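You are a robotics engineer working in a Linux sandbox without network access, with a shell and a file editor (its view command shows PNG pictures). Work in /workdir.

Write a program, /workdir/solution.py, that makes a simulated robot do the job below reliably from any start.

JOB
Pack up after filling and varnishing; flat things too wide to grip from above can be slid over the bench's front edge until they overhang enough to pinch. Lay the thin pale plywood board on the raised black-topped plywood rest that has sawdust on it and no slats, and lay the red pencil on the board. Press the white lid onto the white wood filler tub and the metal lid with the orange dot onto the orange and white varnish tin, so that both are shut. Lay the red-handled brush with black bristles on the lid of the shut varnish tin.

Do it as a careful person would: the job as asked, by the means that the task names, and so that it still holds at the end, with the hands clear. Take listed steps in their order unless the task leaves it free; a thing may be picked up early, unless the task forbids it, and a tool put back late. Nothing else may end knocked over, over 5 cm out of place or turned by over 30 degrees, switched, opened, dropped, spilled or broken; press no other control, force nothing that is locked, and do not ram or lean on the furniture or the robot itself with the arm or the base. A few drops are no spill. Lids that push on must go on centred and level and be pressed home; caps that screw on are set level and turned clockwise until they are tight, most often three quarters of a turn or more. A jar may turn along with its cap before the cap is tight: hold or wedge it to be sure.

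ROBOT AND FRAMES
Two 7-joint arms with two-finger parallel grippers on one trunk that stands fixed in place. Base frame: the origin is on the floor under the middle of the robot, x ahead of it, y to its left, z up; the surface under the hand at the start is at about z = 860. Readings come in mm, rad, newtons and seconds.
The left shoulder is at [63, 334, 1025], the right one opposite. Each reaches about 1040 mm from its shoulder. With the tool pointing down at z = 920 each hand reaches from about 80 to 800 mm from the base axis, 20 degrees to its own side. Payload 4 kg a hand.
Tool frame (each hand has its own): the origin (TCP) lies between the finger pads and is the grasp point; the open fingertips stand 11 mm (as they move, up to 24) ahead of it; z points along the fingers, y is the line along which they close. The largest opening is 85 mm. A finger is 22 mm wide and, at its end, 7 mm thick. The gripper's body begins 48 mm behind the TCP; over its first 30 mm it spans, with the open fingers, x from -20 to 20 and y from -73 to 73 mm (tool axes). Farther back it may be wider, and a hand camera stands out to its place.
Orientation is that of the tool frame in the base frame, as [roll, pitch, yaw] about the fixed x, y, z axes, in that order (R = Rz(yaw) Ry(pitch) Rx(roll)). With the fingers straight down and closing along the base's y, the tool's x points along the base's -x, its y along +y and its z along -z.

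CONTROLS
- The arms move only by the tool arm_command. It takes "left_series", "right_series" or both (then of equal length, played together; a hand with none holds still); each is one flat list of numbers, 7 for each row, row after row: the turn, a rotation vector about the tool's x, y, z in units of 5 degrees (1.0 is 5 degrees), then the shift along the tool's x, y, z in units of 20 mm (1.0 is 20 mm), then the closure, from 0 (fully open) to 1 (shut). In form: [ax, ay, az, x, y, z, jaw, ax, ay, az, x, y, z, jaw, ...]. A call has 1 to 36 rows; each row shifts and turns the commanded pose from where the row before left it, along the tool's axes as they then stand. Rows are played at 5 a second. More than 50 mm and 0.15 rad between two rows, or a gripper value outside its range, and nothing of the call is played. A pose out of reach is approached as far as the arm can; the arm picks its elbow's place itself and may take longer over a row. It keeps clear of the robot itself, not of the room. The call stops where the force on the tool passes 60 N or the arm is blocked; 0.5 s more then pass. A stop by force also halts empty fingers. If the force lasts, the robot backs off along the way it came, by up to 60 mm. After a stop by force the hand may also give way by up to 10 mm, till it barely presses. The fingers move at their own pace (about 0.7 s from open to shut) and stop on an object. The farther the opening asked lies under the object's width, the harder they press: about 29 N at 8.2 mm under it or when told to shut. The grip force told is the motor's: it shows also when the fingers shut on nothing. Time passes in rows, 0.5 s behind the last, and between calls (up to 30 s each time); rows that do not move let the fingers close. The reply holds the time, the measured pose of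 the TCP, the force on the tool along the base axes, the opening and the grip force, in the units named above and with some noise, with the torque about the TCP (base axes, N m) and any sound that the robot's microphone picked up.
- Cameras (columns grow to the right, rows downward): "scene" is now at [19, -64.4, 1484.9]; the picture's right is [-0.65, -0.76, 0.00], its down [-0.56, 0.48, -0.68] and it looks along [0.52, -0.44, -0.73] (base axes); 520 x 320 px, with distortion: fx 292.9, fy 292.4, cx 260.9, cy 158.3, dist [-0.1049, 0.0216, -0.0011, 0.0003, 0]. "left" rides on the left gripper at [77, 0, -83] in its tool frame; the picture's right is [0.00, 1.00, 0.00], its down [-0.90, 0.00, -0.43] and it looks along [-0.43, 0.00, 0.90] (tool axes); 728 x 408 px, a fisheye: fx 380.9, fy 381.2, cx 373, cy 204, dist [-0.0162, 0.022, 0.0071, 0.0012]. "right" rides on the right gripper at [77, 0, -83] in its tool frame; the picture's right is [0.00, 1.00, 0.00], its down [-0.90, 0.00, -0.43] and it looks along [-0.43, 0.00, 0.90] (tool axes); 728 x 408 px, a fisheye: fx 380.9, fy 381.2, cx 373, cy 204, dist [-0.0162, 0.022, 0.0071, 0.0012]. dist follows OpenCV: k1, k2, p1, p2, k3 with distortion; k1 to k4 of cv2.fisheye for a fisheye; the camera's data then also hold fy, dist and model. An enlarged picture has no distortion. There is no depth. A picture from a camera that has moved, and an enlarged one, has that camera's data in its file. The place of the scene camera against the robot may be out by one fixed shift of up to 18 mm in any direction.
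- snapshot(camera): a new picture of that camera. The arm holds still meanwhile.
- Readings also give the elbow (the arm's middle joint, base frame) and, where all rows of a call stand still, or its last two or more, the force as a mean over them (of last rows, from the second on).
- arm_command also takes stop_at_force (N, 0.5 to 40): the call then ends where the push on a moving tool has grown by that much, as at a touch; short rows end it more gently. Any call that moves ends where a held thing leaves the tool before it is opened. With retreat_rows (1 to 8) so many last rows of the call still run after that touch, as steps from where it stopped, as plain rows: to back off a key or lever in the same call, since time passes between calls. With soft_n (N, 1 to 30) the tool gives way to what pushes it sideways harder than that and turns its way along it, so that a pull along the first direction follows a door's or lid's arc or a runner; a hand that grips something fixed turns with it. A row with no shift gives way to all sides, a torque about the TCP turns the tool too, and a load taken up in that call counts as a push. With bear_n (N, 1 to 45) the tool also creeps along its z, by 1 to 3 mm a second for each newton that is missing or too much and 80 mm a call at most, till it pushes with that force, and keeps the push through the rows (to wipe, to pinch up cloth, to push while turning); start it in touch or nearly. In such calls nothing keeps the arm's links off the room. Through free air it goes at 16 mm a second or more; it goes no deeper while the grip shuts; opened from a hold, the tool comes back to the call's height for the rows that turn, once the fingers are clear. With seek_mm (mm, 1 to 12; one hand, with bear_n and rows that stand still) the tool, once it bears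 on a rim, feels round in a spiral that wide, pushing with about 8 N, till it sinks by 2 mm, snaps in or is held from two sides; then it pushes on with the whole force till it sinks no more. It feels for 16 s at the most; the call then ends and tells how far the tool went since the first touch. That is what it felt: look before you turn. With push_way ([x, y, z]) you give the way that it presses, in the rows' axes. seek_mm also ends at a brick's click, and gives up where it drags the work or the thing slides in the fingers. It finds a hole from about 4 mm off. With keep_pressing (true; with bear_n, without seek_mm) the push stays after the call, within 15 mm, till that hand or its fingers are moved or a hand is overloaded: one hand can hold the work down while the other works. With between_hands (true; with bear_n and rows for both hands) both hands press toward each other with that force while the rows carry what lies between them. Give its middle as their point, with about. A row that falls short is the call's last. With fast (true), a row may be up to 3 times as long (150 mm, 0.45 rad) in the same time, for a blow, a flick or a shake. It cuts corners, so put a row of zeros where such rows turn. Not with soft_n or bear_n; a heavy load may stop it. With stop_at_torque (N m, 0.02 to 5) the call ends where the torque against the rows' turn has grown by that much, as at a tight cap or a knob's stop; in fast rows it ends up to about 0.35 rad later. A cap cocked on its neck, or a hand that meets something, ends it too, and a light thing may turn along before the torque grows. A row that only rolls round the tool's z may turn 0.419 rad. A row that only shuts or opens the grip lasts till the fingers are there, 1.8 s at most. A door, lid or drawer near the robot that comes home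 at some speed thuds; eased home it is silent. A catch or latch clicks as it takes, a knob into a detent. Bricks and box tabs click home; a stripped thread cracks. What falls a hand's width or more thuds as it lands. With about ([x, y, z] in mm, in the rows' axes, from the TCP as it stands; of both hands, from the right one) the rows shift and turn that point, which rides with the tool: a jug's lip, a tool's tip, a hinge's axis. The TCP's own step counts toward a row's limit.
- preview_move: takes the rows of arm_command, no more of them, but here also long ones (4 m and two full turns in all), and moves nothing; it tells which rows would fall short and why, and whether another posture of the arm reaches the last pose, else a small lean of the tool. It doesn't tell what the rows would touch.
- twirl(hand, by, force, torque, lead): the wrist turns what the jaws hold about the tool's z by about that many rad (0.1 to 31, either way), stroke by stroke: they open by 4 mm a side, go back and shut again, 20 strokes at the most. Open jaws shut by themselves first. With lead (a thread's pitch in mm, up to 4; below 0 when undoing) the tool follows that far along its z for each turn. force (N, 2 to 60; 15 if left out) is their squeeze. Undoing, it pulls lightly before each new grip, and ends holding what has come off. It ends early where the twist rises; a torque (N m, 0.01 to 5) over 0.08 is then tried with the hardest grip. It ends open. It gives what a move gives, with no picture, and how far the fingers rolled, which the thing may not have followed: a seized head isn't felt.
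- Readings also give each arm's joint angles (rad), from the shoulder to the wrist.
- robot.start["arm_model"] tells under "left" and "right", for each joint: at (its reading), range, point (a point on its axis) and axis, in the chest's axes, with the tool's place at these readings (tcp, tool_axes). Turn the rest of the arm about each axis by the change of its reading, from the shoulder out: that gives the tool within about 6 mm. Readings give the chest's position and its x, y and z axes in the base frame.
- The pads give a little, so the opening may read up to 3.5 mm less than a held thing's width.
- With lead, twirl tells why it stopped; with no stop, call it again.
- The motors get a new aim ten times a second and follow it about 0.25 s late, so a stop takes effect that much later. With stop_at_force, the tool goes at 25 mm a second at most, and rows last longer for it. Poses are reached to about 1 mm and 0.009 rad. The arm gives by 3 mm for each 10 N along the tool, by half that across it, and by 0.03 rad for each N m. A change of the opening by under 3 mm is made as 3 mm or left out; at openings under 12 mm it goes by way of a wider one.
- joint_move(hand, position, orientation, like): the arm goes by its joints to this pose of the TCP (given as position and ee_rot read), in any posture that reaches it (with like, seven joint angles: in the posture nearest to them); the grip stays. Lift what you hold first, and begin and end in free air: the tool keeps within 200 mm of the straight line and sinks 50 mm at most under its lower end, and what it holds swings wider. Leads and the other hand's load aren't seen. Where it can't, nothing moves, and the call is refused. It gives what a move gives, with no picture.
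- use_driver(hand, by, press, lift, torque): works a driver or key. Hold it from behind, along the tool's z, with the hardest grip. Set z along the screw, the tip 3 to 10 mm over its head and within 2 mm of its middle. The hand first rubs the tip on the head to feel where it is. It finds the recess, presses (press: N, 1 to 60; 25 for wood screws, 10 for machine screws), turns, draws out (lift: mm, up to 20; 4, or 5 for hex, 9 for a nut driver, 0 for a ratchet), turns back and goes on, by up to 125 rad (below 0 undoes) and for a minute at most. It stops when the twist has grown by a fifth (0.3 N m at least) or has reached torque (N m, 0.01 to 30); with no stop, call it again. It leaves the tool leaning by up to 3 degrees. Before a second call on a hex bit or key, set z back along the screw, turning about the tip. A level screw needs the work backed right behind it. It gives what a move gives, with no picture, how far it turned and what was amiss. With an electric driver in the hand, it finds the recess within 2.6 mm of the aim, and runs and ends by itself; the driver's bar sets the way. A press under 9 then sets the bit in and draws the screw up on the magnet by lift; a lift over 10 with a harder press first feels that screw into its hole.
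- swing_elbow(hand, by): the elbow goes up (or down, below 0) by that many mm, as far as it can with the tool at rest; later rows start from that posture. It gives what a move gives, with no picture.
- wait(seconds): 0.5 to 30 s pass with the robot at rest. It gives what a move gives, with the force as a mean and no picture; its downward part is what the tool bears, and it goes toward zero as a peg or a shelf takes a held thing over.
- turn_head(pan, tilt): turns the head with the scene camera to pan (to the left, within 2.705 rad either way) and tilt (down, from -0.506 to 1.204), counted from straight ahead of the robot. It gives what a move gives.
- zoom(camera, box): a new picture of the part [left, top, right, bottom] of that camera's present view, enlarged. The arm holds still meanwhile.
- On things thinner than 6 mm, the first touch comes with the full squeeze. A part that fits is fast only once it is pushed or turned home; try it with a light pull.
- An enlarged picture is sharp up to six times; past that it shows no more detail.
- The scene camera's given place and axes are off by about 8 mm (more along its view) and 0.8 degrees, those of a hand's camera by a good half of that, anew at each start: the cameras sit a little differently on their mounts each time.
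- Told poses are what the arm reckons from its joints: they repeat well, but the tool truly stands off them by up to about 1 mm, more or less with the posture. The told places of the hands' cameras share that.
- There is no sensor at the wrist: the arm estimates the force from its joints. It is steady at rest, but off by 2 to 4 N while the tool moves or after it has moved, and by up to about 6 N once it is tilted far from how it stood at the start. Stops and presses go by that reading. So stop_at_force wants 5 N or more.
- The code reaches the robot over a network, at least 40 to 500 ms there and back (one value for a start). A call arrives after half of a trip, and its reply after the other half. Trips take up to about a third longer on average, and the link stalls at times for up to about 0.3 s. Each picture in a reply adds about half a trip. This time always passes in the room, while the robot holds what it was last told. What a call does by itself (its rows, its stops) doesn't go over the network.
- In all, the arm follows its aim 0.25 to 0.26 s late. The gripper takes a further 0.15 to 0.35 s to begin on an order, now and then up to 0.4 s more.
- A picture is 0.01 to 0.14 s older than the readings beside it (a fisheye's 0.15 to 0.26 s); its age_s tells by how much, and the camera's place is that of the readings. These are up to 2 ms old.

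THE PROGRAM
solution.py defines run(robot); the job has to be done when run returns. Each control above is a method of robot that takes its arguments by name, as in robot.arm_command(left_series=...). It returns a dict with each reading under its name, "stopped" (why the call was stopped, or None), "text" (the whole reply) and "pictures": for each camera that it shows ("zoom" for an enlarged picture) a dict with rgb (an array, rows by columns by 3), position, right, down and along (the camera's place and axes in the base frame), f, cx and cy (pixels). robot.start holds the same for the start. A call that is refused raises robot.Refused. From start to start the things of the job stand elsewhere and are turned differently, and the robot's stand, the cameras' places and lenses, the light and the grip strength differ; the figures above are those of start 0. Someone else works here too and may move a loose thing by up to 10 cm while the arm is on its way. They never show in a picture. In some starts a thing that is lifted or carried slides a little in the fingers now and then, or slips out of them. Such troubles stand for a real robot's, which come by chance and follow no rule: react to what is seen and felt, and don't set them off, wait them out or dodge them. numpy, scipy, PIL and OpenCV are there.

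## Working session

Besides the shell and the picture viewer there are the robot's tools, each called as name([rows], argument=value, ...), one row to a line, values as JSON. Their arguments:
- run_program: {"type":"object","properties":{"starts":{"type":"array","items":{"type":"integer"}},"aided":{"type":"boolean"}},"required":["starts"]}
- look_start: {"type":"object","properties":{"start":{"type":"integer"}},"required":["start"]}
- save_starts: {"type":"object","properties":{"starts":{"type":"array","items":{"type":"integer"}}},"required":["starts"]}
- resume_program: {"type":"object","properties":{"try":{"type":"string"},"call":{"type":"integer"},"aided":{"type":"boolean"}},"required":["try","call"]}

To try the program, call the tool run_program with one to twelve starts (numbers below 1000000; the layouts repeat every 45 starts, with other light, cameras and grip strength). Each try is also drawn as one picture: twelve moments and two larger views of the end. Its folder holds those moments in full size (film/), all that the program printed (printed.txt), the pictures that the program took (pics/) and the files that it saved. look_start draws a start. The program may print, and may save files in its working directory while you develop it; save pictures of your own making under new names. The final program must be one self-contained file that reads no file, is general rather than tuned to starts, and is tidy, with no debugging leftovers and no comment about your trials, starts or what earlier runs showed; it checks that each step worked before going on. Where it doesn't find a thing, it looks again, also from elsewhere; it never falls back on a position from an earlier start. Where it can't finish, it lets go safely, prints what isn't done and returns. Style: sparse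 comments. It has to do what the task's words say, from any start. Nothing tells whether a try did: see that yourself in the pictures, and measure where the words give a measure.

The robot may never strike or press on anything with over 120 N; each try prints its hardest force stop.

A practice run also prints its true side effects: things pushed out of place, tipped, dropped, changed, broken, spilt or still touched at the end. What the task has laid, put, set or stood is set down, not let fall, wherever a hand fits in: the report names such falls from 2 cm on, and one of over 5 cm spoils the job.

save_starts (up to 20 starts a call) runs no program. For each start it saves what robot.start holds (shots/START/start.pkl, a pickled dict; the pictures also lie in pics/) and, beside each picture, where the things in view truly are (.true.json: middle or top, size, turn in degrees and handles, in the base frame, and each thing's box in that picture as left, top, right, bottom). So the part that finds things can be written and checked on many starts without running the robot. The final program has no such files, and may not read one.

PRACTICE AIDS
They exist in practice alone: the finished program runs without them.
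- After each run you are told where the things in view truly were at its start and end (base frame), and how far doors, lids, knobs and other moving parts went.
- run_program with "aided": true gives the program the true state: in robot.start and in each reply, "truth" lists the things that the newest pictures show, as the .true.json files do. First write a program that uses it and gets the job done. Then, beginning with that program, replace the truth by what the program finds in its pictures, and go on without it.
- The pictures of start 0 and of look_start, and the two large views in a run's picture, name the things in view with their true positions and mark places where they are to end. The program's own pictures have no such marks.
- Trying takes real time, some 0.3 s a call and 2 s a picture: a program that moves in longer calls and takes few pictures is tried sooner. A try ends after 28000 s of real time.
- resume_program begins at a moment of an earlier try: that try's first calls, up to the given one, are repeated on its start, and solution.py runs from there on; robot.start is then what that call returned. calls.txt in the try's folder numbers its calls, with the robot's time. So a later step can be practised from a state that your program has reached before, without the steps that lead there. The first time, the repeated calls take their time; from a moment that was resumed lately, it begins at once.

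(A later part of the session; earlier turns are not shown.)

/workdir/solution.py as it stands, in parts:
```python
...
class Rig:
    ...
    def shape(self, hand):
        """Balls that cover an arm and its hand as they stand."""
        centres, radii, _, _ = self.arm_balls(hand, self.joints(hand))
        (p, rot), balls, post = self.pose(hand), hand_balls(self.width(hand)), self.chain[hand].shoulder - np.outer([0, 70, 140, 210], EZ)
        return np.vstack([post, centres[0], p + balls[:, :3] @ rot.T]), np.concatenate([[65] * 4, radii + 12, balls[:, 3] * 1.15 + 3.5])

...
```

run_program(starts=[253,254,255,256,257,258,259,260,261,262])

```text
start 253: the program ran to its end; ended at 826 s after 466 calls; force stops 0; side effects: none; picture: runs/037_start253/film.png
truly, at the start (base frame, mm): plywood shim middle [554.0, 62.0, 864.0], turned -90.0 degrees; left plywood rest top [460.0, 330.0, 970.0], turned -90.0 degrees; wood filler tub middle [673.0, -144.0, 917.0], turned 129.0 degrees; wood varnish tin middle [728.0, -468.0, 918.0], turned -134.0 degrees; glue brush middle [540.0, -300.0, 867.0], turned -90.0 degrees; lid middle [410.0, -270.0, 862.0], turned -90.0 degrees; pencil middle [540.0, -110.0, 864.0], turned -90.0 degrees; spare clamp pad middle [575.0, 188.0, 974.0], turned -65.0 degrees; sanded pine slat middle [414.0, -652.0, 1000.0], turned -90.0 degrees; rough cut pine slat middle [443.0, -658.0, 1020.0], turned -90.0 degrees; rough cut pine slat middle [485.0, -654.0, 1020.0], turned -90.0 degrees; sanded pine slat middle [384.0, -652.0, 980.0], turned -90.0 degrees; sanded pine slat middle [455.0, -661.0, 1000.0], turned -90.0 degrees; sanded pine slat middle [426.0, -655.0, 980.0], turned -90.0 degrees; sanded pine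 slat middle [467.0, -652.0, 980.0], turned -90.0 degrees; rough cut pine slat middle [526.0, -654.0, 1020.0], turned -90.0 degrees
truly, at the end (base frame, mm): plywood shim middle [460.0, 325.0, 974.0], turned -59.0 degrees; left plywood rest top [460.0, 330.0, 970.0], turned -90.0 degrees; wood filler tub middle [674.0, -144.0, 917.0], turned 129.0 degrees; wood varnish tin middle [728.0, -468.0, 918.0], turned -134.0 degrees; glue brush middle [722.0, -466.0, 987.0], turned -39.0 degrees; lid middle [726.0, -468.0, 979.0], turned -104.0 degrees; pencil middle [456.0, 322.0, 983.0], turned 31.0 degrees; sanded pine slat middle [384.0, -652.0, 980.0], turned -90.0 degrees; sanded pine slat middle [414.0, -652.0, 1000.0], turned -90.0 degrees; rough cut pine slat middle [443.0, -658.0, 1020.0], turned -90.0 degrees; sanded pine slat middle [426.0, -655.0, 980.0], turned -90.0 degrees; sanded pine slat middle [455.0, -661.0, 1000.0], turned -90.0 degrees; rough cut pine slat middle [485.0, -654.0, 1020.0], turned -90.0 degrees; sanded pine slat middle [467.0, -652.0, 980.0], turned -90.0 degrees
truly, parts that move: toolbox latch turns from 0 (shut) to 100 (open) degrees: 0 at the start, 0 to 0 on the way, 0 at the end; blue spray bottle trigger turns from 0 (shut) to 22 (open) degrees: -0 at the start, -0 to -0 on the way, -0 at the end; toolbox handle turns from 0 (shut) to 90 (open) degrees: -0 at the start, -0 to -0 on the way, -0 at the end; bar clamp screw handle turns from -180 (shut) to 1440 (open) degrees: 0 at the start, 0 to 0 on the way, 0 at the end; bar clamp jaw slides from -16 (shut) to 227 (open) mm: -0.6 at the start, -0.6 to -0.6 on the way, -0.6 at the end; toolbox lid turns from 0 (shut) to 105 (open) degrees: -0 at the start, -0 to -0 on the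 way, -0 at the end; bar clamp jaw slides from -10 (shut) to 230 (open) mm: -0.6 at the start, -0.6 to -0.6 on the way, -0.6 at the end

start 254: the program ran to its end; ended at 766 s after 452 calls; force stops 0; side effects: none; picture: runs/037_start254/film.png
truly, at the start (base frame, mm): plywood shim middle [554.0, 112.0, 864.0], turned -90.0 degrees; left plywood rest top [460.0, 380.0, 970.0], turned -90.0 degrees; wood filler tub middle [674.0, -112.0, 917.0], turned -126.0 degrees; wood varnish tin middle [693.0, -285.0, 918.0], turned 140.0 degrees; glue brush middle [540.0, -250.0, 867.0], turned -90.0 degrees; lid middle [410.0, -220.0, 862.0], turned -90.0 degrees; pencil middle [516.0, -60.0, 864.0], turned 100.0 degrees; spare clamp pad middle [575.0, 237.0, 974.0], turned -65.0 degrees; filler tub lid middle [410.0, -50.0, 865.0], turned -90.0 degrees; sanded pine slat middle [413.0, -602.0, 1000.0], turned -90.0 degrees; rough cut pine slat middle [443.0, -608.0, 1020.0], turned -90.0 degrees; sanded pine slat middle [384.0, -602.0, 980.0], turned -90.0 degrees; white pail middle [680.0, 278.0, 903.0], turned -90.0 degrees; rough cut pine slat middle [484.0, -604.0, 1020.0], turned -90.0 degrees; sanded pine slat middle [425.0, -606.0, 980.0], turned -90.0 degrees; sanded pine slat middle [455.0, -611.0, 1000.0], turned -90.0 degrees
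truly, at the end (base frame, mm): plywood shim middle [460.0, 374.0, 974.0], turned -57.0 degrees; left plywood rest top [460.0, 380.0, 970.0], turned -90.0 degrees; wood filler tub middle [676.0, -113.0, 917.0], turned -126.0 degrees; wood varnish tin middle [693.0, -285.0, 918.0], turned 140.0 degrees; glue brush middle [689.0, -282.0, 987.0], turned -59.0 degrees; lid middle [692.0, -286.0, 979.0], turned -90.0 degrees; pencil middle [459.0, 373.0, 983.0], turned 33.0 degrees; sanded pine slat middle [384.0, -602.0, 980.0], turned -90.0 degrees; sanded pine slat middle [413.0, -602.0, 1000.0], turned -90.0 degrees; rough cut pine slat middle [443.0, -608.0, 1020.0], turned -90.0 degrees; sanded pine slat middle [425.0, -606.0, 980.0], turned -90.0 degrees; sanded pine slat middle [455.0, -611.0, 1000.0], turned -90.0 degrees; rough cut pine slat middle [484.0, -604.0, 1020.0], turned -90.0 degrees
truly, parts that move: toolbox latch turns from 0 (shut) to 100 (open) degrees: 0 at the start, 0 to 0 on the way, 0 at the end; toolbox handle turns from 0 (shut) to 90 (open) degrees: -0 at the start, -0 to -0 on the way, -0 at the end; toolbox lid turns from 0 (shut) to 105 (open) degrees: -0 at the start, -0 to -0 on the way, -0 at the end; blue spray bottle trigger turns from 0 (shut) to 22 (open) degrees: -0 at the start, -0 to -0 on the way, -0 at the end; bar clamp jaw slides from -16 (shut) to 227 (open) mm: -0.6 at the start, -0.6 to -0.6 on the way, -0.6 at the end; bar clamp jaw slides from -10 (shut) to 230 (open) mm: -0.6 at the start, -0.6 to -0.6 on the way, -0.6 at the end; bar clamp screw handle turns from -180 (shut) to 1440 (open) degrees: 0 at the start, 0 to 0 on the way, 0 at the end; bar clamp screw handle turns from -180 (shut) to 1440 (open) degrees: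 0 at the start, 0 to 0 on the way, 0 at the end

start 255: the program ran to its end; ended at 696 s after 436 calls; force stops 0; side effects: none; picture: runs/037_start255/film.png
truly, at the start (base frame, mm): plywood shim middle [554.0, 12.0, 864.0], turned -90.0 degrees; left plywood rest top [460.0, 280.0, 970.0], turned -90.0 degrees; wood filler tub middle [635.0, -168.0, 917.0], turned 132.0 degrees; wood varnish tin middle [754.0, -424.0, 918.0], turned 24.0 degrees; glue brush middle [713.0, -319.0, 867.0], turned 0.0 degrees; lid middle [410.0, -320.0, 862.0], turned -90.0 degrees; pencil middle [540.0, -160.0, 864.0], turned -90.0 degrees; spare clamp pad middle [575.0, 137.0, 974.0], turned -65.0 degrees; filler tub lid middle [410.0, -150.0, 865.0], turned -90.0 degrees; white pail middle [680.0, 178.0, 903.0], turned -90.0 degrees
truly, at the end (base frame, mm): plywood shim middle [462.0, 281.0, 974.0], turned -57.0 degrees; left plywood rest top [460.0, 280.0, 970.0], turned -90.0 degrees; wood filler tub middle [637.0, -168.0, 917.0], turned 132.0 degrees; wood varnish tin middle [755.0, -424.0, 918.0], turned 24.0 degrees; glue brush middle [750.0, -424.0, 987.0], turned -12.0 degrees; lid middle [751.0, -425.0, 979.0], turned -74.0 degrees; pencil middle [469.0, 283.0, 983.0], turned -147.0 degrees; sanded pine slat middle [384.0, -702.0, 980.0], turned -90.0 degrees; sanded pine slat middle [413.0, -702.0, 1000.0], turned -90.0 degrees; rough cut pine slat middle [443.0, -708.0, 1020.0], turned -90.0 degrees; sanded pine slat middle [425.0, -706.0, 980.0], turned -90.0 degrees; sanded pine slat middle [455.0, -711.0, 1000.0], turned -90.0 degrees; rough cut pine slat middle [484.0, -704.0, 1020.0], turned -90.0 degrees; sanded pine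 slat middle [467.0, -702.0, 980.0], turned -90.0 degrees
truly, parts that move: toolbox latch turns from 0 (shut) to 100 (open) degrees: 0 at the start, 0 to 0 on the way, 0 at the end; white spray bottle trigger turns from 0 (shut) to 22 (open) degrees: -0 at the start, -0 to -0 on the way, -0 at the end; blue spray bottle trigger turns from 0 (shut) to 22 (open) degrees: -0 at the start, -0 to -0 on the way, -0 at the end; toolbox handle turns from 0 (shut) to 90 (open) degrees: -0 at the start, -0 to -0 on the way, -0 at the end; bar clamp screw handle turns from -180 (shut) to 1440 (open) degrees: 0 at the start, 0 to 0 on the way, 0 at the end; toolbox lid turns from 0 (shut) to 105 (open) degrees: -0 at the start, -0 to -0 on the way, -0 at the end; bar clamp jaw slides from -16 (shut) to 227 (open) mm: -0.6 at the start, -0.6 to -0.6 on the way, -0.6 at the end; bar clamp screw handle turns from -180 (shut) to 1440 (open) degrees: 0 at the start, 0 to 0 on the way, 0 at the end

start 256: the program ran to its end; ended at 761 s after 435 calls; force stops 0; side effects: none; picture: runs/037_start256/film.png
truly, at the start (base frame, mm): plywood shim middle [554.0, 12.0, 864.0], turned -90.0 degrees; left plywood rest top [460.0, 280.0, 970.0], turned -90.0 degrees; wood filler tub middle [666.0, -288.0, 917.0], turned -126.0 degrees; wood varnish tin middle [710.0, -424.0, 918.0], turned 107.0 degrees; glue brush middle [537.0, -394.0, 867.0], turned 110.0 degrees; lid middle [410.0, -320.0, 862.0], turned -90.0 degrees; pencil middle [523.0, -151.0, 864.0], turned 63.0 degrees; spare clamp pad middle [575.0, 137.0, 974.0], turned -65.0 degrees; filler tub lid middle [410.0, -150.0, 865.0], turned -90.0 degrees; white pail middle [680.0, 178.0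, 903.0], turned -90.0 degrees; sanded pine slat middle [413.0, -702.0, 1000.0], turned -90.0 degrees; sanded pine slat middle [384.0, -702.0, 980.0], turned -90.0 degrees; rough cut pine slat middle [443.0, -708.0, 1020.0], turned -90.0 degrees; rough cut pine slat middle [484.0, -704.0, 1020.0], turned -90.0 degrees; sanded pine slat middle [425.0, -706.0, 980.0], turned -90.0 degrees; sanded pine slat middle [455.0, -711.0, 1000.0], turned -90.0 degrees
truly, at the end (base frame, mm): plywood shim middle [461.0, 281.0, 974.0], turned -60.0 degrees; left plywood rest top [460.0, 280.0, 970.0], turned -90.0 degrees; wood filler tub middle [667.0, -288.0, 917.0], turned -126.0 degrees; wood varnish tin middle [710.0, -424.0, 918.0], turned 107.0 degrees; glue brush middle [711.0, -429.0, 988.0], turned 120.0 degrees; lid middle [710.0, -424.0, 979.0], turned -89.0 degrees; pencil middle [454.0, 277.0, 983.0], turned 30.0 degrees; sanded pine slat middle [384.0, -702.0, 980.0], turned -90.0 degrees; sanded pine slat middle [413.0, -702.0, 1000.0], turned -90.0 degrees; rough cut pine slat middle [443.0, -708.0, 1020.0], turned -90.0 degrees; sanded pine slat middle [425.0, -706.0, 980.0], turned -90.0 degrees; sanded pine slat middle [455.0, -711.0, 1000.0], turned -90.0 degrees; rough cut pine slat middle [484.0, -704.0, 1020.0], turned -90.0 degrees; sanded pine slat middle [467.0, -702.0, 980.0], turned -90.0 degrees
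truly, parts that move: toolbox latch turns from 0 (shut) to 100 (open) degrees: 0 at the start, 0 to 0 on the way, 0 at the end; blue spray bottle trigger turns from 0 (shut) to 22 (open) degrees: -0 at the start, -0 to -0 on the way, -0 at the end; toolbox handle turns from 0 (shut) to 90 (open) degrees: -0 at the start, -0 to -0 on the way, -0 at the end; bar clamp screw handle turns from -180 (shut) to 1440 (open) degrees: 0 at the start, 0 to 0 on the way, 0 at the end; toolbox lid turns from 0 (shut) to 105 (open) degrees: -0 at the start, -0 to -0 on the way, -0 at the end; bar clamp jaw slides from -16 (shut) to 227 (open) mm: -0.6 at the start, -0.6 to -0.6 on the way, -0.6 at the end; white spray bottle trigger turns from 0 (shut) to 22 (open) degrees: -0 at the start, -0 to -0 on the way, -0 at the end; bar clamp jaw slides from -10 (shut) to 230 (open) mm: -0.6 at the start, -0.6 to -0.6 on the way, -0.6 at the end

start 257: the program ran to its end; ended at 902 s after 407 calls; force stops 0; side effects: none; picture: runs/037_start257/film.png
truly, at the start (base frame, mm): plywood shim middle [604.0, 62.0, 864.0], turned -90.0 degrees; left plywood rest top [510.0, 330.0, 970.0], turned -90.0 degrees; wood filler tub middle [665.0, -81.0, 917.0], turned 95.0 degrees; wood varnish tin middle [748.0, -328.0, 918.0], turned 155.0 degrees; glue brush middle [573.0, -301.0, 867.0], turned -110.0 degrees; lid middle [460.0, -270.0, 862.0], turned -90.0 degrees; pencil middle [643.0, -172.0, 864.0], turned -175.0 degrees; spare clamp pad middle [625.0, 188.0, 974.0], turned -65.0 degrees; filler tub lid middle [460.0, -100.0, 865.0], turned -90.0 degrees; white pail middle [730.0, 228.0, 903.0], turned -90.0 degrees; sanded pine slat middle [464.0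, -652.0, 1000.0], turned -90.0 degrees; sanded pine slat middle [434.0, -652.0, 980.0], turned -90.0 degrees; rough cut pine slat middle [493.0, -658.0, 1020.0], turned -90.0 degrees; sanded pine slat middle [476.0, -655.0, 980.0], turned -90.0 degrees; rough cut pine slat middle [535.0, -654.0, 1020.0], turned -90.0 degrees; sanded pine slat middle [505.0, -661.0, 1000.0], turned -90.0 degrees
truly, at the end (base frame, mm): plywood shim middle [509.0, 322.0, 974.0], turned -57.0 degrees; left plywood rest top [510.0, 330.0, 970.0], turned -90.0 degrees; wood filler tub middle [665.0, -81.0, 917.0], turned 96.0 degrees; wood varnish tin middle [748.0, -328.0, 918.0], turned 155.0 degrees; glue brush middle [742.0, -328.0, 987.0], turned -21.0 degrees; lid middle [745.0, -329.0, 979.0], turned -93.0 degrees; pencil middle [515.0, 326.0, 983.0], turned -147.0 degrees; sanded pine slat middle [434.0, -652.0, 980.0], turned -90.0 degrees; sanded pine slat middle [464.0, -652.0, 1000.0], turned -90.0 degrees; rough cut pine slat middle [493.0, -658.0, 1020.0], turned -90.0 degrees; sanded pine slat middle [476.0, -655.0, 980.0], turned -90.0 degrees
truly, parts that move: toolbox latch turns from 0 (shut) to 100 (open) degrees: 0 at the start, 0 to 0 on the way, 0 at the end; toolbox handle turns from 0 (shut) to 90 (open) degrees: -0 at the start, -0 to -0 on the way, -0 at the end; blue spray bottle trigger turns from 0 (shut) to 22 (open) degrees: -0 at the start, -0 to -0 on the way, -0 at the end; white spray bottle trigger turns from 0 (shut) to 22 (open) degrees: -0 at the start, -0 to -0 on the way, -0 at the end; toolbox lid turns from 0 (shut) to 105 (open) degrees: -0 at the start, -0 to -0 on the way, -0 at the end; bar clamp jaw slides from -16 (shut) to 227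 (open) mm: -0.6 at the start, -0.6 to -0.6 on the way, -0.6 at the end; bar clamp jaw slides from -10 (shut) to 230 (open) mm: -0.6 at the start, -0.6 to -0.6 on the way, -0.6 at the end; bar clamp screw handle turns from -180 (shut) to 1440 (open) degrees: 0 at the start, 0 to 0 on the way, 0 at the end

start 258: the program ran to its end; ended at 768 s after 422 calls; force stops 0; side effects: none; picture: runs/037_start258/film.png
truly, at the start (base frame, mm): plywood shim middle [654.0, 62.0, 864.0], turned -90.0 degrees; left plywood rest top [560.0, 330.0, 970.0], turned -90.0 degrees; wood filler tub middle [725.0, -120.0, 917.0], turned 86.0 degrees; wood varnish tin middle [803.0, -373.0, 918.0], turned 36.0 degrees; glue brush middle [572.0, -374.0, 867.0], turned 168.0 degrees; lid middle [510.0, -270.0, 862.0], turned -90.0 degrees; pencil middle [579.0, -169.0, 864.0], turned 0.0 degrees; spare clamp pad middle [675.0, 188.0, 974.0], turned -65.0 degrees; filler tub lid middle [510.0, -100.0, 865.0], turned -90.0 degrees
truly, at the end (base frame, mm): plywood shim middle [556.0, 328.0, 974.0], turned -59.0 degrees; left plywood rest top [560.0, 330.0, 970.0], turned -90.0 degrees; wood filler tub middle [725.0, -120.0, 917.0], turned 86.0 degrees; wood varnish tin middle [803.0, -373.0, 918.0], turned 36.0 degrees; glue brush middle [802.0, -377.0, 987.0], turned 158.0 degrees; lid middle [800.0, -375.0, 979.0], turned -102.0 degrees; pencil middle [553.0, 326.0, 983.0], turned 30.0 degrees
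truly, parts that move: toolbox latch turns from 0 (shut) to 100 (open) degrees: 0 at the start, 0 to 0 on the way, 0 at the end; toolbox handle turns from 0 (shut) to 90 (open) degrees: -0 at the start, -0 to -0 on the way, -0 at the end; blue spray bottle trigger turns from 0 (shut) to 22 (open) degrees: -0 at the start, -0 to -0 on the way, -0 at the end; white spray bottle trigger turns from 0 (shut) to 22 (open) degrees: -0 at the start, -0 to -0 on the way, -0 at the end; bar clamp jaw slides from -16 (shut) to 227 (open) mm: -0.6 at the start, -0.6 to -0.6 on the way, -0.6 at the end; bar clamp jaw slides from -10 (shut) to 230 (open) mm: -0.6 at the start, -0.6 to -0.6 on the way, -0.6 at the end; bar clamp screw handle turns from -180 (shut) to 1440 (open) degrees: 0 at the start, 0 to 0 on the way, 0 at the end; toolbox lid turns from 0 (shut) to 105 (open) degrees: -0 at the start, -0 to -0 on the way, -0 at the end

start 259: the program ran to its end; ended at 749 s after 406 calls; force stops 0; side effects: none; picture: runs/037_start259/film.png
truly, at the start (base frame, mm): plywood shim middle [604.0, 12.0, 864.0], turned -90.0 degrees; left plywood rest top [510.0, 280.0, 970.0], turned -90.0 degrees; wood filler tub middle [667.0, -219.0, 917.0], turned 85.0 degrees; wood varnish tin middle [786.0, -372.0, 918.0], turned -105.0 degrees; glue brush middle [737.0, -516.0, 867.0], turned 160.0 degrees; lid middle [460.0, -320.0, 862.0], turned -90.0 degrees; pencil middle [550.0, -317.0, 864.0], turned 100.0 degrees; spare clamp pad middle [625.0, 137.0, 974.0], turned -65.0 degrees; filler tub lid middle [460.0, -150.0, 865.0], turned -90.0 degrees; white pail middle [730.0, 178.0, 903.0], turned -90.0 degrees
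truly, at the end (base frame, mm): plywood shim middle [514.0, 276.0, 974.0], turned -56.0 degrees; left plywood rest top [510.0, 280.0, 970.0], turned -90.0 degrees; wood filler tub middle [668.0, -219.0, 917.0], turned 85.0 degrees; wood varnish tin middle [786.0, -372.0, 918.0], turned -105.0 degrees; glue brush middle [790.0, -374.0, 988.0], turned 151.0 degrees; lid middle [786.0, -372.0, 979.0], turned -60.0 degrees; pencil middle [520.0, 279.0, 983.0], turned -146.0 degrees; sanded pine slat middle [434.0, -702.0, 980.0], turned -90.0 degrees; sanded pine slat middle [463.0, -702.0, 1000.0], turned -90.0 degrees; rough cut pine slat middle [493.0, -708.0, 1020.0], turned -90.0 degrees; sanded pine slat middle [475.0, -706.0, 980.0], turned -90.0 degrees
truly, parts that move: toolbox latch turns from 0 (shut) to 100 (open) degrees: 0 at the start, 0 to 0 on the way, 0 at the end; toolbox handle turns from 0 (shut) to 90 (open) degrees: -0 at the start, -0 to -0 on the way, -0 at the end; blue spray bottle trigger turns from 0 (shut) to 22 (open) degrees: -0 at the start, -0 to -0 on the way, -0 at the end; white spray bottle trigger turns from 0 (shut) to 22 (open) degrees: -0 at the start, -0 to -0 on the way, -0 at the end; toolbox lid turns from 0 (shut) to 105 (open) degrees: -0 at the start, -0 to -0 on the way, -0 at the end; bar clamp jaw slides from -16 (shut) to 227 (open) mm: -0.6 at the start, -0.6 to -0.6 on the way, -0.6 at the end; bar clamp jaw slides from -10 (shut) to 230 (open) mm: -0.6 at the start, -0.6 to -0.6 on the way, -0.6 at the end

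start 260: the program ran to its end; ended at 915 s after 503 calls; force stops 0; side effects: none; picture: runs/037_start260/film.png
truly, at the start (base frame, mm): plywood shim middle [554.0, 62.0, 864.0], turned -90.0 degrees; left plywood rest top [460.0, 330.0, 970.0], turned -90.0 degrees; wood filler tub middle [644.0, -183.0, 917.0], turned 19.0 degrees; wood varnish tin middle [743.0, -493.0, 918.0], turned 31.0 degrees; glue brush middle [564.0, -323.0, 867.0], turned 142.0 degrees; lid middle [410.0, -270.0, 862.0], turned -90.0 degrees; pencil middle [570.0, -85.0, 864.0], turned 172.0 degrees; spare clamp pad middle [575.0, 187.0, 974.0], turned -65.0 degrees; filler tub lid middle [410.0, -100.0, 865.0], turned -90.0 degrees; white pail middle [680.0, 228.0, 903.0], turned -90.0 degrees; sanded pine slat middle [413.0, -652.0, 1000.0], turned -90.0 degrees; rough cut pine slat middle [443.0, -658.0, 1020.0], turned -90.0 degrees; sanded pine slat middle [384.0, -652.0, 980.0], turned -90.0 degrees; rough cut pine slat middle [484.0, -654.0, 1020.0], turned -90.0 degrees; sanded pine slat middle [425.0, -656.0, 980.0], turned -90.0 degrees; sanded pine slat middle [455.0, -661.0, 1000.0], turned -90.0 degrees
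truly, at the end (base frame, mm): plywood shim middle [460.0, 326.0, 974.0], turned -57.0 degrees; left plywood rest top [460.0, 330.0, 970.0], turned -90.0 degrees; wood filler tub middle [647.0, -183.0, 917.0], turned 20.0 degrees; wood varnish tin middle [743.0, -493.0, 918.0], turned 31.0 degrees; glue brush middle [745.0, -496.0, 988.0], turned 133.0 degrees; lid middle [743.0, -493.0, 979.0], turned -124.0 degrees; pencil middle [464.0, 329.0, 983.0], turned -145.0 degrees; sanded pine slat middle [384.0, -652.0, 980.0], turned -90.0 degrees; sanded pine slat middle [413.0, -652.0, 1000.0], turned -90.0 degrees; rough cut pine slat middle [443.0, -658.0, 1020.0], turned -90.0 degrees; sanded pine slat middle [425.0, -656.0, 980.0], turned -90.0 degrees; sanded pine slat middle [455.0, -661.0, 1000.0], turned -90.0 degrees; rough cut pine slat middle [484.0, -654.0, 1020.0], turned -90.0 degrees; sanded pine slat middle [467.0, -652.0, 980.0], turned -90.0 degrees
truly, parts that move: toolbox latch turns from 0 (shut) to 100 (open) degrees: 0 at the start, 0 to 0 on the way, 0 at the end; blue spray bottle trigger turns from 0 (shut) to 22 (open) degrees: -0 at the start, -0 to -0 on the way, -0 at the end; toolbox handle turns from 0 (shut) to 90 (open) degrees: -0 at the start, -0 to -0 on the way, -0 at the end; bar clamp screw handle turns from -180 (shut) to 1440 (open) degrees: 0 at the start, 0 to 0 on the way, 0 at the end; bar clamp jaw slides from -16 (shut) to 227 (open) mm: -0.6 at the start, -0.6 to -0.6 on the way, -0.6 at the end; toolbox lid turns from 0 (shut) to 105 (open) degrees: -0 at the start, -0 to -0 on the way, -0 at the end; bar clamp screw handle turns from -180 (shut) to 1440 (open) degrees: 0 at the start, 0 to 0 on the way, 0 at the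 end; bar clamp screw handle turns from -180 (shut) to 1440 (open) degrees: 0 at the start, 0 to 0 on the way, 0 at the end

start 261: the program ran to its end; ended at 832 s after 421 calls; force stops 0; side effects: none; picture: runs/037_start261/film.png
truly, at the start (base frame, mm): plywood shim middle [604.0, 112.0, 864.0], turned -90.0 degrees; left plywood rest top [510.0, 380.0, 970.0], turned -90.0 degrees; wood filler tub middle [682.0, -44.0, 917.0], turned 68.0 degrees; wood varnish tin middle [716.0, -311.0, 918.0], turned 53.0 degrees; glue brush middle [464.0, -344.0, 867.0], turned -176.0 degrees; lid middle [460.0, -220.0, 862.0], turned -90.0 degrees; pencil middle [676.0, -129.0, 864.0], turned 8.0 degrees; spare clamp pad middle [625.0, 237.0, 974.0], turned -65.0 degrees; filler tub lid middle [460.0, -50.0, 865.0], turned -90.0 degrees
truly, at the end (base frame, mm): plywood shim middle [516.0, 378.0, 974.0], turned -59.0 degrees; left plywood rest top [510.0, 380.0, 970.0], turned -90.0 degrees; wood filler tub middle [683.0, -45.0, 917.0], turned 68.0 degrees; wood varnish tin middle [716.0, -311.0, 918.0], turned 53.0 degrees; glue brush middle [720.0, -312.0, 988.0], turned 170.0 degrees; lid middle [716.0, -311.0, 979.0], turned -106.0 degrees; pencil middle [512.0, 375.0, 983.0], turned 31.0 degrees; sanded pine slat middle [434.0, -602.0, 980.0], turned -90.0 degrees; sanded pine slat middle [463.0, -602.0, 1000.0], turned -90.0 degrees
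truly, parts that move: toolbox latch turns from 0 (shut) to 100 (open) degrees: 0 at the start, 0 to 0 on the way, 0 at the end; toolbox handle turns from 0 (shut) to 90 (open) degrees: -0 at the start, -0 to -0 on the way, -0 at the end; white spray bottle trigger turns from 0 (shut) to 22 (open) degrees: -0 at the start, -0 to -0 on the way, -0 at the end; bar clamp jaw slides from -16 (shut) to 227 (open) mm: -0.6 at the start, -0.6 to -0.6 on the way, -0.6 at the end; bar clamp jaw slides from -10 (shut) to 230 (open) mm: -0.6 at the start, -0.6 to -0.6 on the way, -0.6 at the end; blue spray bottle trigger turns from 0 (shut) to 22 (open) degrees: -0 at the start, -0 to -0 on the way, -0 at the end; toolbox lid turns from 0 (shut) to 105 (open) degrees: -0 at the start, -0 to -0 on the way, -0 at the end

start 262: the program ran to its end; ended at 887 s after 487 calls; force stops 0; side effects: none; picture: runs/037_start262/film.png
truly, at the start (base frame, mm): plywood shim middle [604.0, 62.0, 864.0], turned -90.0 degrees; left plywood rest top [510.0, 330.0, 970.0], turned -90.0 degrees; wood filler tub middle [774.0, -109.0, 917.0], turned 161.0 degrees; wood varnish tin middle [790.0, -248.0, 918.0], turned -156.0 degrees; glue brush middle [540.0, -349.0, 867.0], turned -3.0 degrees; lid middle [460.0, -270.0, 862.0], turned -90.0 degrees; pencil middle [384.0, -53.0, 864.0], turned 90.0 degrees; spare clamp pad middle [625.0, 187.0, 974.0], turned -65.0 degrees; filler tub lid middle [460.0, -100.0, 865.0], turned -90.0 degrees; white pail middle [730.0, 228.0, 903.0], turned -90.0 degrees
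truly, at the end (base frame, mm): plywood shim middle [514.0, 329.0, 974.0], turned -60.0 degrees; left plywood rest top [510.0, 330.0, 970.0], turned -90.0 degrees; wood filler tub middle [776.0, -109.0, 917.0], turned 161.0 degrees; wood varnish tin middle [790.0, -248.0, 918.0], turned -156.0 degrees; glue brush middle [777.0, -250.0, 987.0], turned -13.0 degrees; lid middle [785.0, -249.0, 979.0], turned -93.0 degrees; pencil middle [521.0, 331.0, 983.0], turned -149.0 degrees; sanded pine slat middle [434.0, -652.0, 980.0], turned -90.0 degrees; sanded pine slat middle [463.0, -652.0, 1000.0], turned -90.0 degrees; rough cut pine slat middle [493.0, -658.0, 1020.0], turned -90.0 degrees; sanded pine slat middle [475.0, -656.0, 980.0], turned -90.0 degrees
truly, parts that move: toolbox latch turns from 0 (shut) to 100 (open) degrees: 0 at the start, 0 to 0 on the way, 0 at the end; toolbox handle turns from 0 (shut) to 90 (open) degrees: -0 at the start, -0 to -0 on the way, -0 at the end; white spray bottle trigger turns from 0 (shut) to 22 (open) degrees: -0 at the start, -0 to -0 on the way, -0 at the end; bar clamp jaw slides from -16 (shut) to 227 (open) mm: -0.6 at the start, -0.6 to -0.6 on the way, -0.6 at the end; toolbox lid turns from 0 (shut) to 105 (open) degrees: -0 at the start, -0 to -0 on the way, -0 at the end; bar clamp jaw slides from -10 (shut) to 230 (open) mm: -0.6 at the start, -0.6 to -0.6 on the way, -0.6 at the end; bar clamp screw handle turns from -180 (shut) to 1440 (open) degrees: 0 at the start, 0 to 0 on the way, 0 at the end; bar clamp screw handle turns from -180 (shut) to 1440 (open) degrees: 0 at the start, 0 to 0 on the way, 0 at the end
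```

```bash
cd /workdir; md5sum solution.py dev/solution_037.py; ls runs | grep 037; ls runs/037_start253/ runs/037_start253/film; wc -l solution.py
```

```text
6dbae02bbd40b1e22bac4398e855c411  solution.py
6dbae02bbd40b1e22bac4398e855c411  dev/solution_037.py
037_start253
037_start254
037_start255
037_start256
037_start257
037_start258
037_start259
037_start260
037_start261
037_start262
runs/037_start253/:
calls.txt
film
film.png
pics
printed.txt
solution.py

runs/037_start253/film:
00_0s.png
01_24s.png
02_52s.png
03_92s.png
04_126s.png
05_186s.png
06_274s.png
07_382s.png
08_531s.png
09_623s.png
10_730s.png
11_826s.png
1738 solution.py
```

```bash
cd /workdir; cat dev/zs.py; for s in 253 254 255 256 257 258 259 260 261 262; do echo "== $s"; ls runs/037_start$s/pics | grep png | tail -6 | tr '\n' ' '; echo; cat runs/037_start$s/printed.txt | tail -3; done; python - <<'E'
from PIL import Image
import glob
fs=sorted(glob.glob('/workdir/runs/037_start*/film/11_*.png'))
print([Image.open(f).size for f in fs])
print(Image.open('/workdir/runs/037_start253/film.png').size)
E
```

```text
# zs.py out run n n n ... [run n n ...]
import sys,cv2,numpy as np,glob
T=[]
for a in sys.argv[2:]:
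    if '_' in a: run=a.replace('_','_start'); C=[l.split()[0] for l in open(f'/workdir/runs/{run}/calls.txt') if 'zoom' in l]; Z=sorted(glob.glob(f'/workdir/runs/{run}/pics/*_zoom.png')); print(len(C),len(Z)); continue
    im=cv2.imread(Z[C.index(a)]); k=300/max(im.shape[:2]); im=cv2.resize(im,None,fx=k,fy=k,interpolation=cv2.INTER_AREA)
    t=np.zeros((300,300,3),np.uint8); t[:im.shape[0],:im.shape[1]]=im; cv2.putText(t,a,(3,16),0,.6,(0,0,255),2); T.append(t)
n=min(5,len(T)); T+=[0*T[0]]*(-len(T)%n); cv2.imwrite(sys.argv[1],np.vstack([np.hstack(T[i:i+n]) for i in range(0,len(T),n)]))
== 253
499_zoom.png 509_zoom.png 510_zoom.png 511_zoom.png 514_zoom.png 515_zoom.png 
== 254
484_zoom.png 492_zoom.png 493_zoom.png 494_zoom.png 497_zoom.png 498_zoom.png 
== 255
466_zoom.png 475_zoom.png 476_zoom.png 477_zoom.png 480_zoom.png 481_zoom.png 
== 256
466_zoom.png 475_zoom.png 476_zoom.png 477_zoom.png 480_zoom.png 481_zoom.png 
== 257
442_zoom.png 451_zoom.png 452_zoom.png 453_zoom.png 456_zoom.png 457_zoom.png 
== 258
454_zoom.png 462_zoom.png 463_zoom.png 464_zoom.png 467_zoom.png 468_zoom.png 
== 259
438_zoom.png 446_zoom.png 447_zoom.png 448_zoom.png 451_zoom.png 452_zoom.png 
== 260
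537_zoom.png 546_zoom.png 547_zoom.png 548_zoom.png 551_zoom.png 552_zoom.png 
== 261
453_zoom.png 461_zoom.png 462_zoom.png 463_zoom.png 467_zoom.png 468_zoom.png 
== 262
521_zoom.png 530_zoom.png 531_zoom.png 532_zoom.png 535_zoom.png 536_zoom.png 
[(640, 400), (640, 400), (640, 400), (640, 400), (640, 400), (640, 400), (640, 400), (640, 400), (640, 400), (640, 400)]
(1280, 1000)
```

View /workdir/runs/037_start253/film.png

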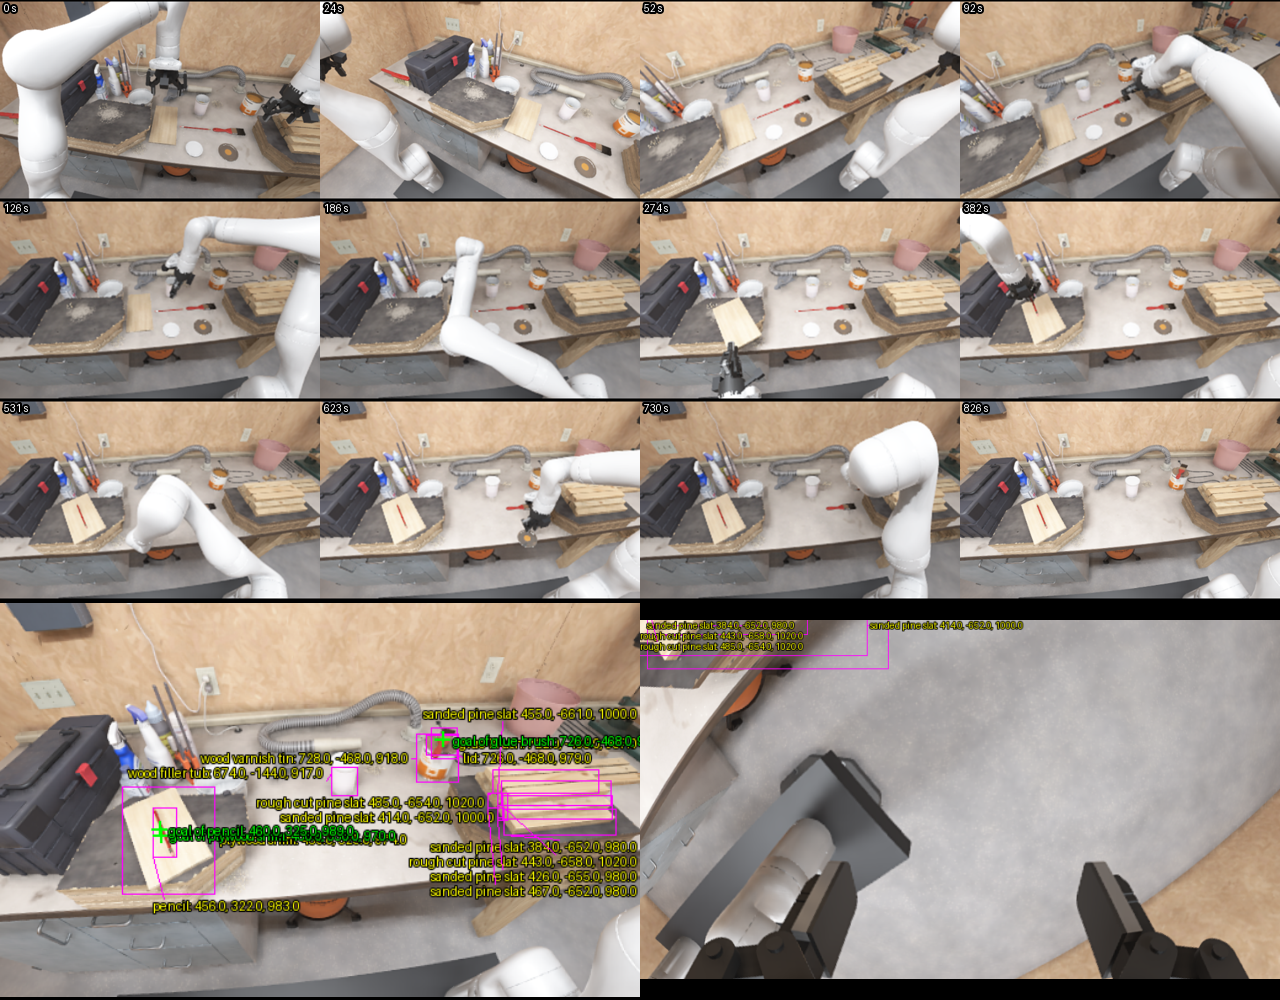

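```bash
cd /workdir; python - <<'E'
import cv2,glob,numpy as np
rows=[]
for s in range(253,263):
    Z=sorted(glob.glob(f'runs/037_start{s}/pics/*_zoom.png'))[-5:]
    T=[]
    for z in Z:
        im=cv2.imread(z); k=200/max(im.shape[:2]); im=cv2.resize(im,None,fx=k,fy=k,interpolation=cv2.INTER_AREA)
        t=np.zeros((200,200,3),np.uint8); t[:im.shape[0],:im.shape[1]]=im; cv2.putText(t,f'{s}:{z.split("/")[-1][:3]}',(3,14),0,.45,(0,0,255),1); T.append(t)
    rows.append(np.hstack(T))
cv2.imwrite('/tmp/end037.png',np.hstack([np.vstack(rows[:5]),np.vstack(rows[5:])]))
E
cat dev/seen.py; grep -n "def " solution.py | sed -n 1,200p | tail -50
```

```text
# seen.py run x y z [first last] -> hand zooms that show this point, /tmp/m.png
import sys,glob,json,cv2,numpy as np
run=sys.argv[1]; P=np.array(sys.argv[2:5],float); a,b=map(int,sys.argv[5:7]) if len(sys.argv)>5 else (0,9999); T=[]
for f in sorted(glob.glob(f'/workdir/runs/{run}/pics/*zoom.json')):
    n=int(f.split('/')[-1][:3]); d=json.load(open(f)); q=P-d['position']; z=q@d['along']
    if not a<=n<=b or np.linalg.norm(q)>420 or z<10: continue
    im=cv2.imread(f[:-4]+'png'); u,v=q@d['right']/z*d['f']+d['cx'],q@d['down']/z*d['f']+d['cy']
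    if .2<u/im.shape[1]<.8 and .2<v/im.shape[0]<.8:
        k=230/max(im.shape[:2]); im=cv2.resize(im,None,fx=k,fy=k,interpolation=cv2.INTER_AREA); t=np.zeros((230,230,3),np.uint8); t[:im.shape[0],:im.shape[1]]=im; cv2.putText(t,f'{n} d{np.linalg.norm(q):.0f}',(3,14),0,.5,(0,0,255),1); T.append(t); print(n,end=' ')
T=T[:10]; T+=[0*T[0]]*(-len(T)%5); cv2.imwrite('/tmp/m.png',np.vstack([np.hstack(T[i:i+5]) for i in range(0,len(T),5)]))
1181:def lowest_tip(rot, opening):
1187:def drawn_back(pose, by):
1191:def way_out(pose):
1195:def stances(shoulder, xy, leans):
1204:def hand_cost(poses, opening, solids, least=4., easy=25.):
1208:def add_hand_cost(option):
1212:def lies_on(thing, support, within):
1219:    def __init__(self, robot):
1223:    def give_up(self, retreat, trouble):
1229:    def in_the_way(self, way):
1236:    def drags(self, way):
1249:    def drag(self, way):
1270:    def free_places(self, thing, keep_clear=()):
1289:    def relocate(self, thing, places):
1303:    def grasps(self, thing, goals):
1316:    def add_places(self, option):
1322:    def add_carry(self, option):
1339:    def close_on(self, plan, least, most):
1346:    def take_aim(self, plan, over, lay, support):
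1382:    def release(self, opening, place):
1387:    def set_down(self, lay):
1398:    def pick_and_lay(self, thing, goals, support=None):
1420:    def bring(self, thing, goals_for, support):
1431:    def pinches(self, thing):
1444:    def settings(self, thing, take, support, gap=5.):
1460:    def lifts(self, hand, thing, take, solids):
1480:    def transfers(self, thing, support, extra=0., **details):
1486:    def add_room(self, option):
1492:    def add_lifts(self, option):
1496:    def add_goals(self, option):
1502:    def add_setting(self, option):
1514:    def add_centring(self, option):
1520:    def add_other_hand(self, option):
1525:    def slide_to_edge(self, thing, support):
1547:    def reach_overhang(self, thing, support):
1560:    def pinch_and_set(self, thing, support):
1577:    def crook_pushes(self, lid, pot, firm=True):
1603:    def centre_lid(self, lid, pot, firm):
1618:    def press_lid(self, lid, pot):
1642:    def lay_board(self):
1650:    def lay_pencil(self):
1651:        def goals_for(pencil):
1660:    def shut(self, kind):
1673:    def lay_brush(self):
1674:        def goals_for(brush):
1681:    def is_on(self, kind, support, within):
1684:    def missing(self):
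1695:    def let_go(self):
1712:    def work(self):
1730:def run(robot):
```

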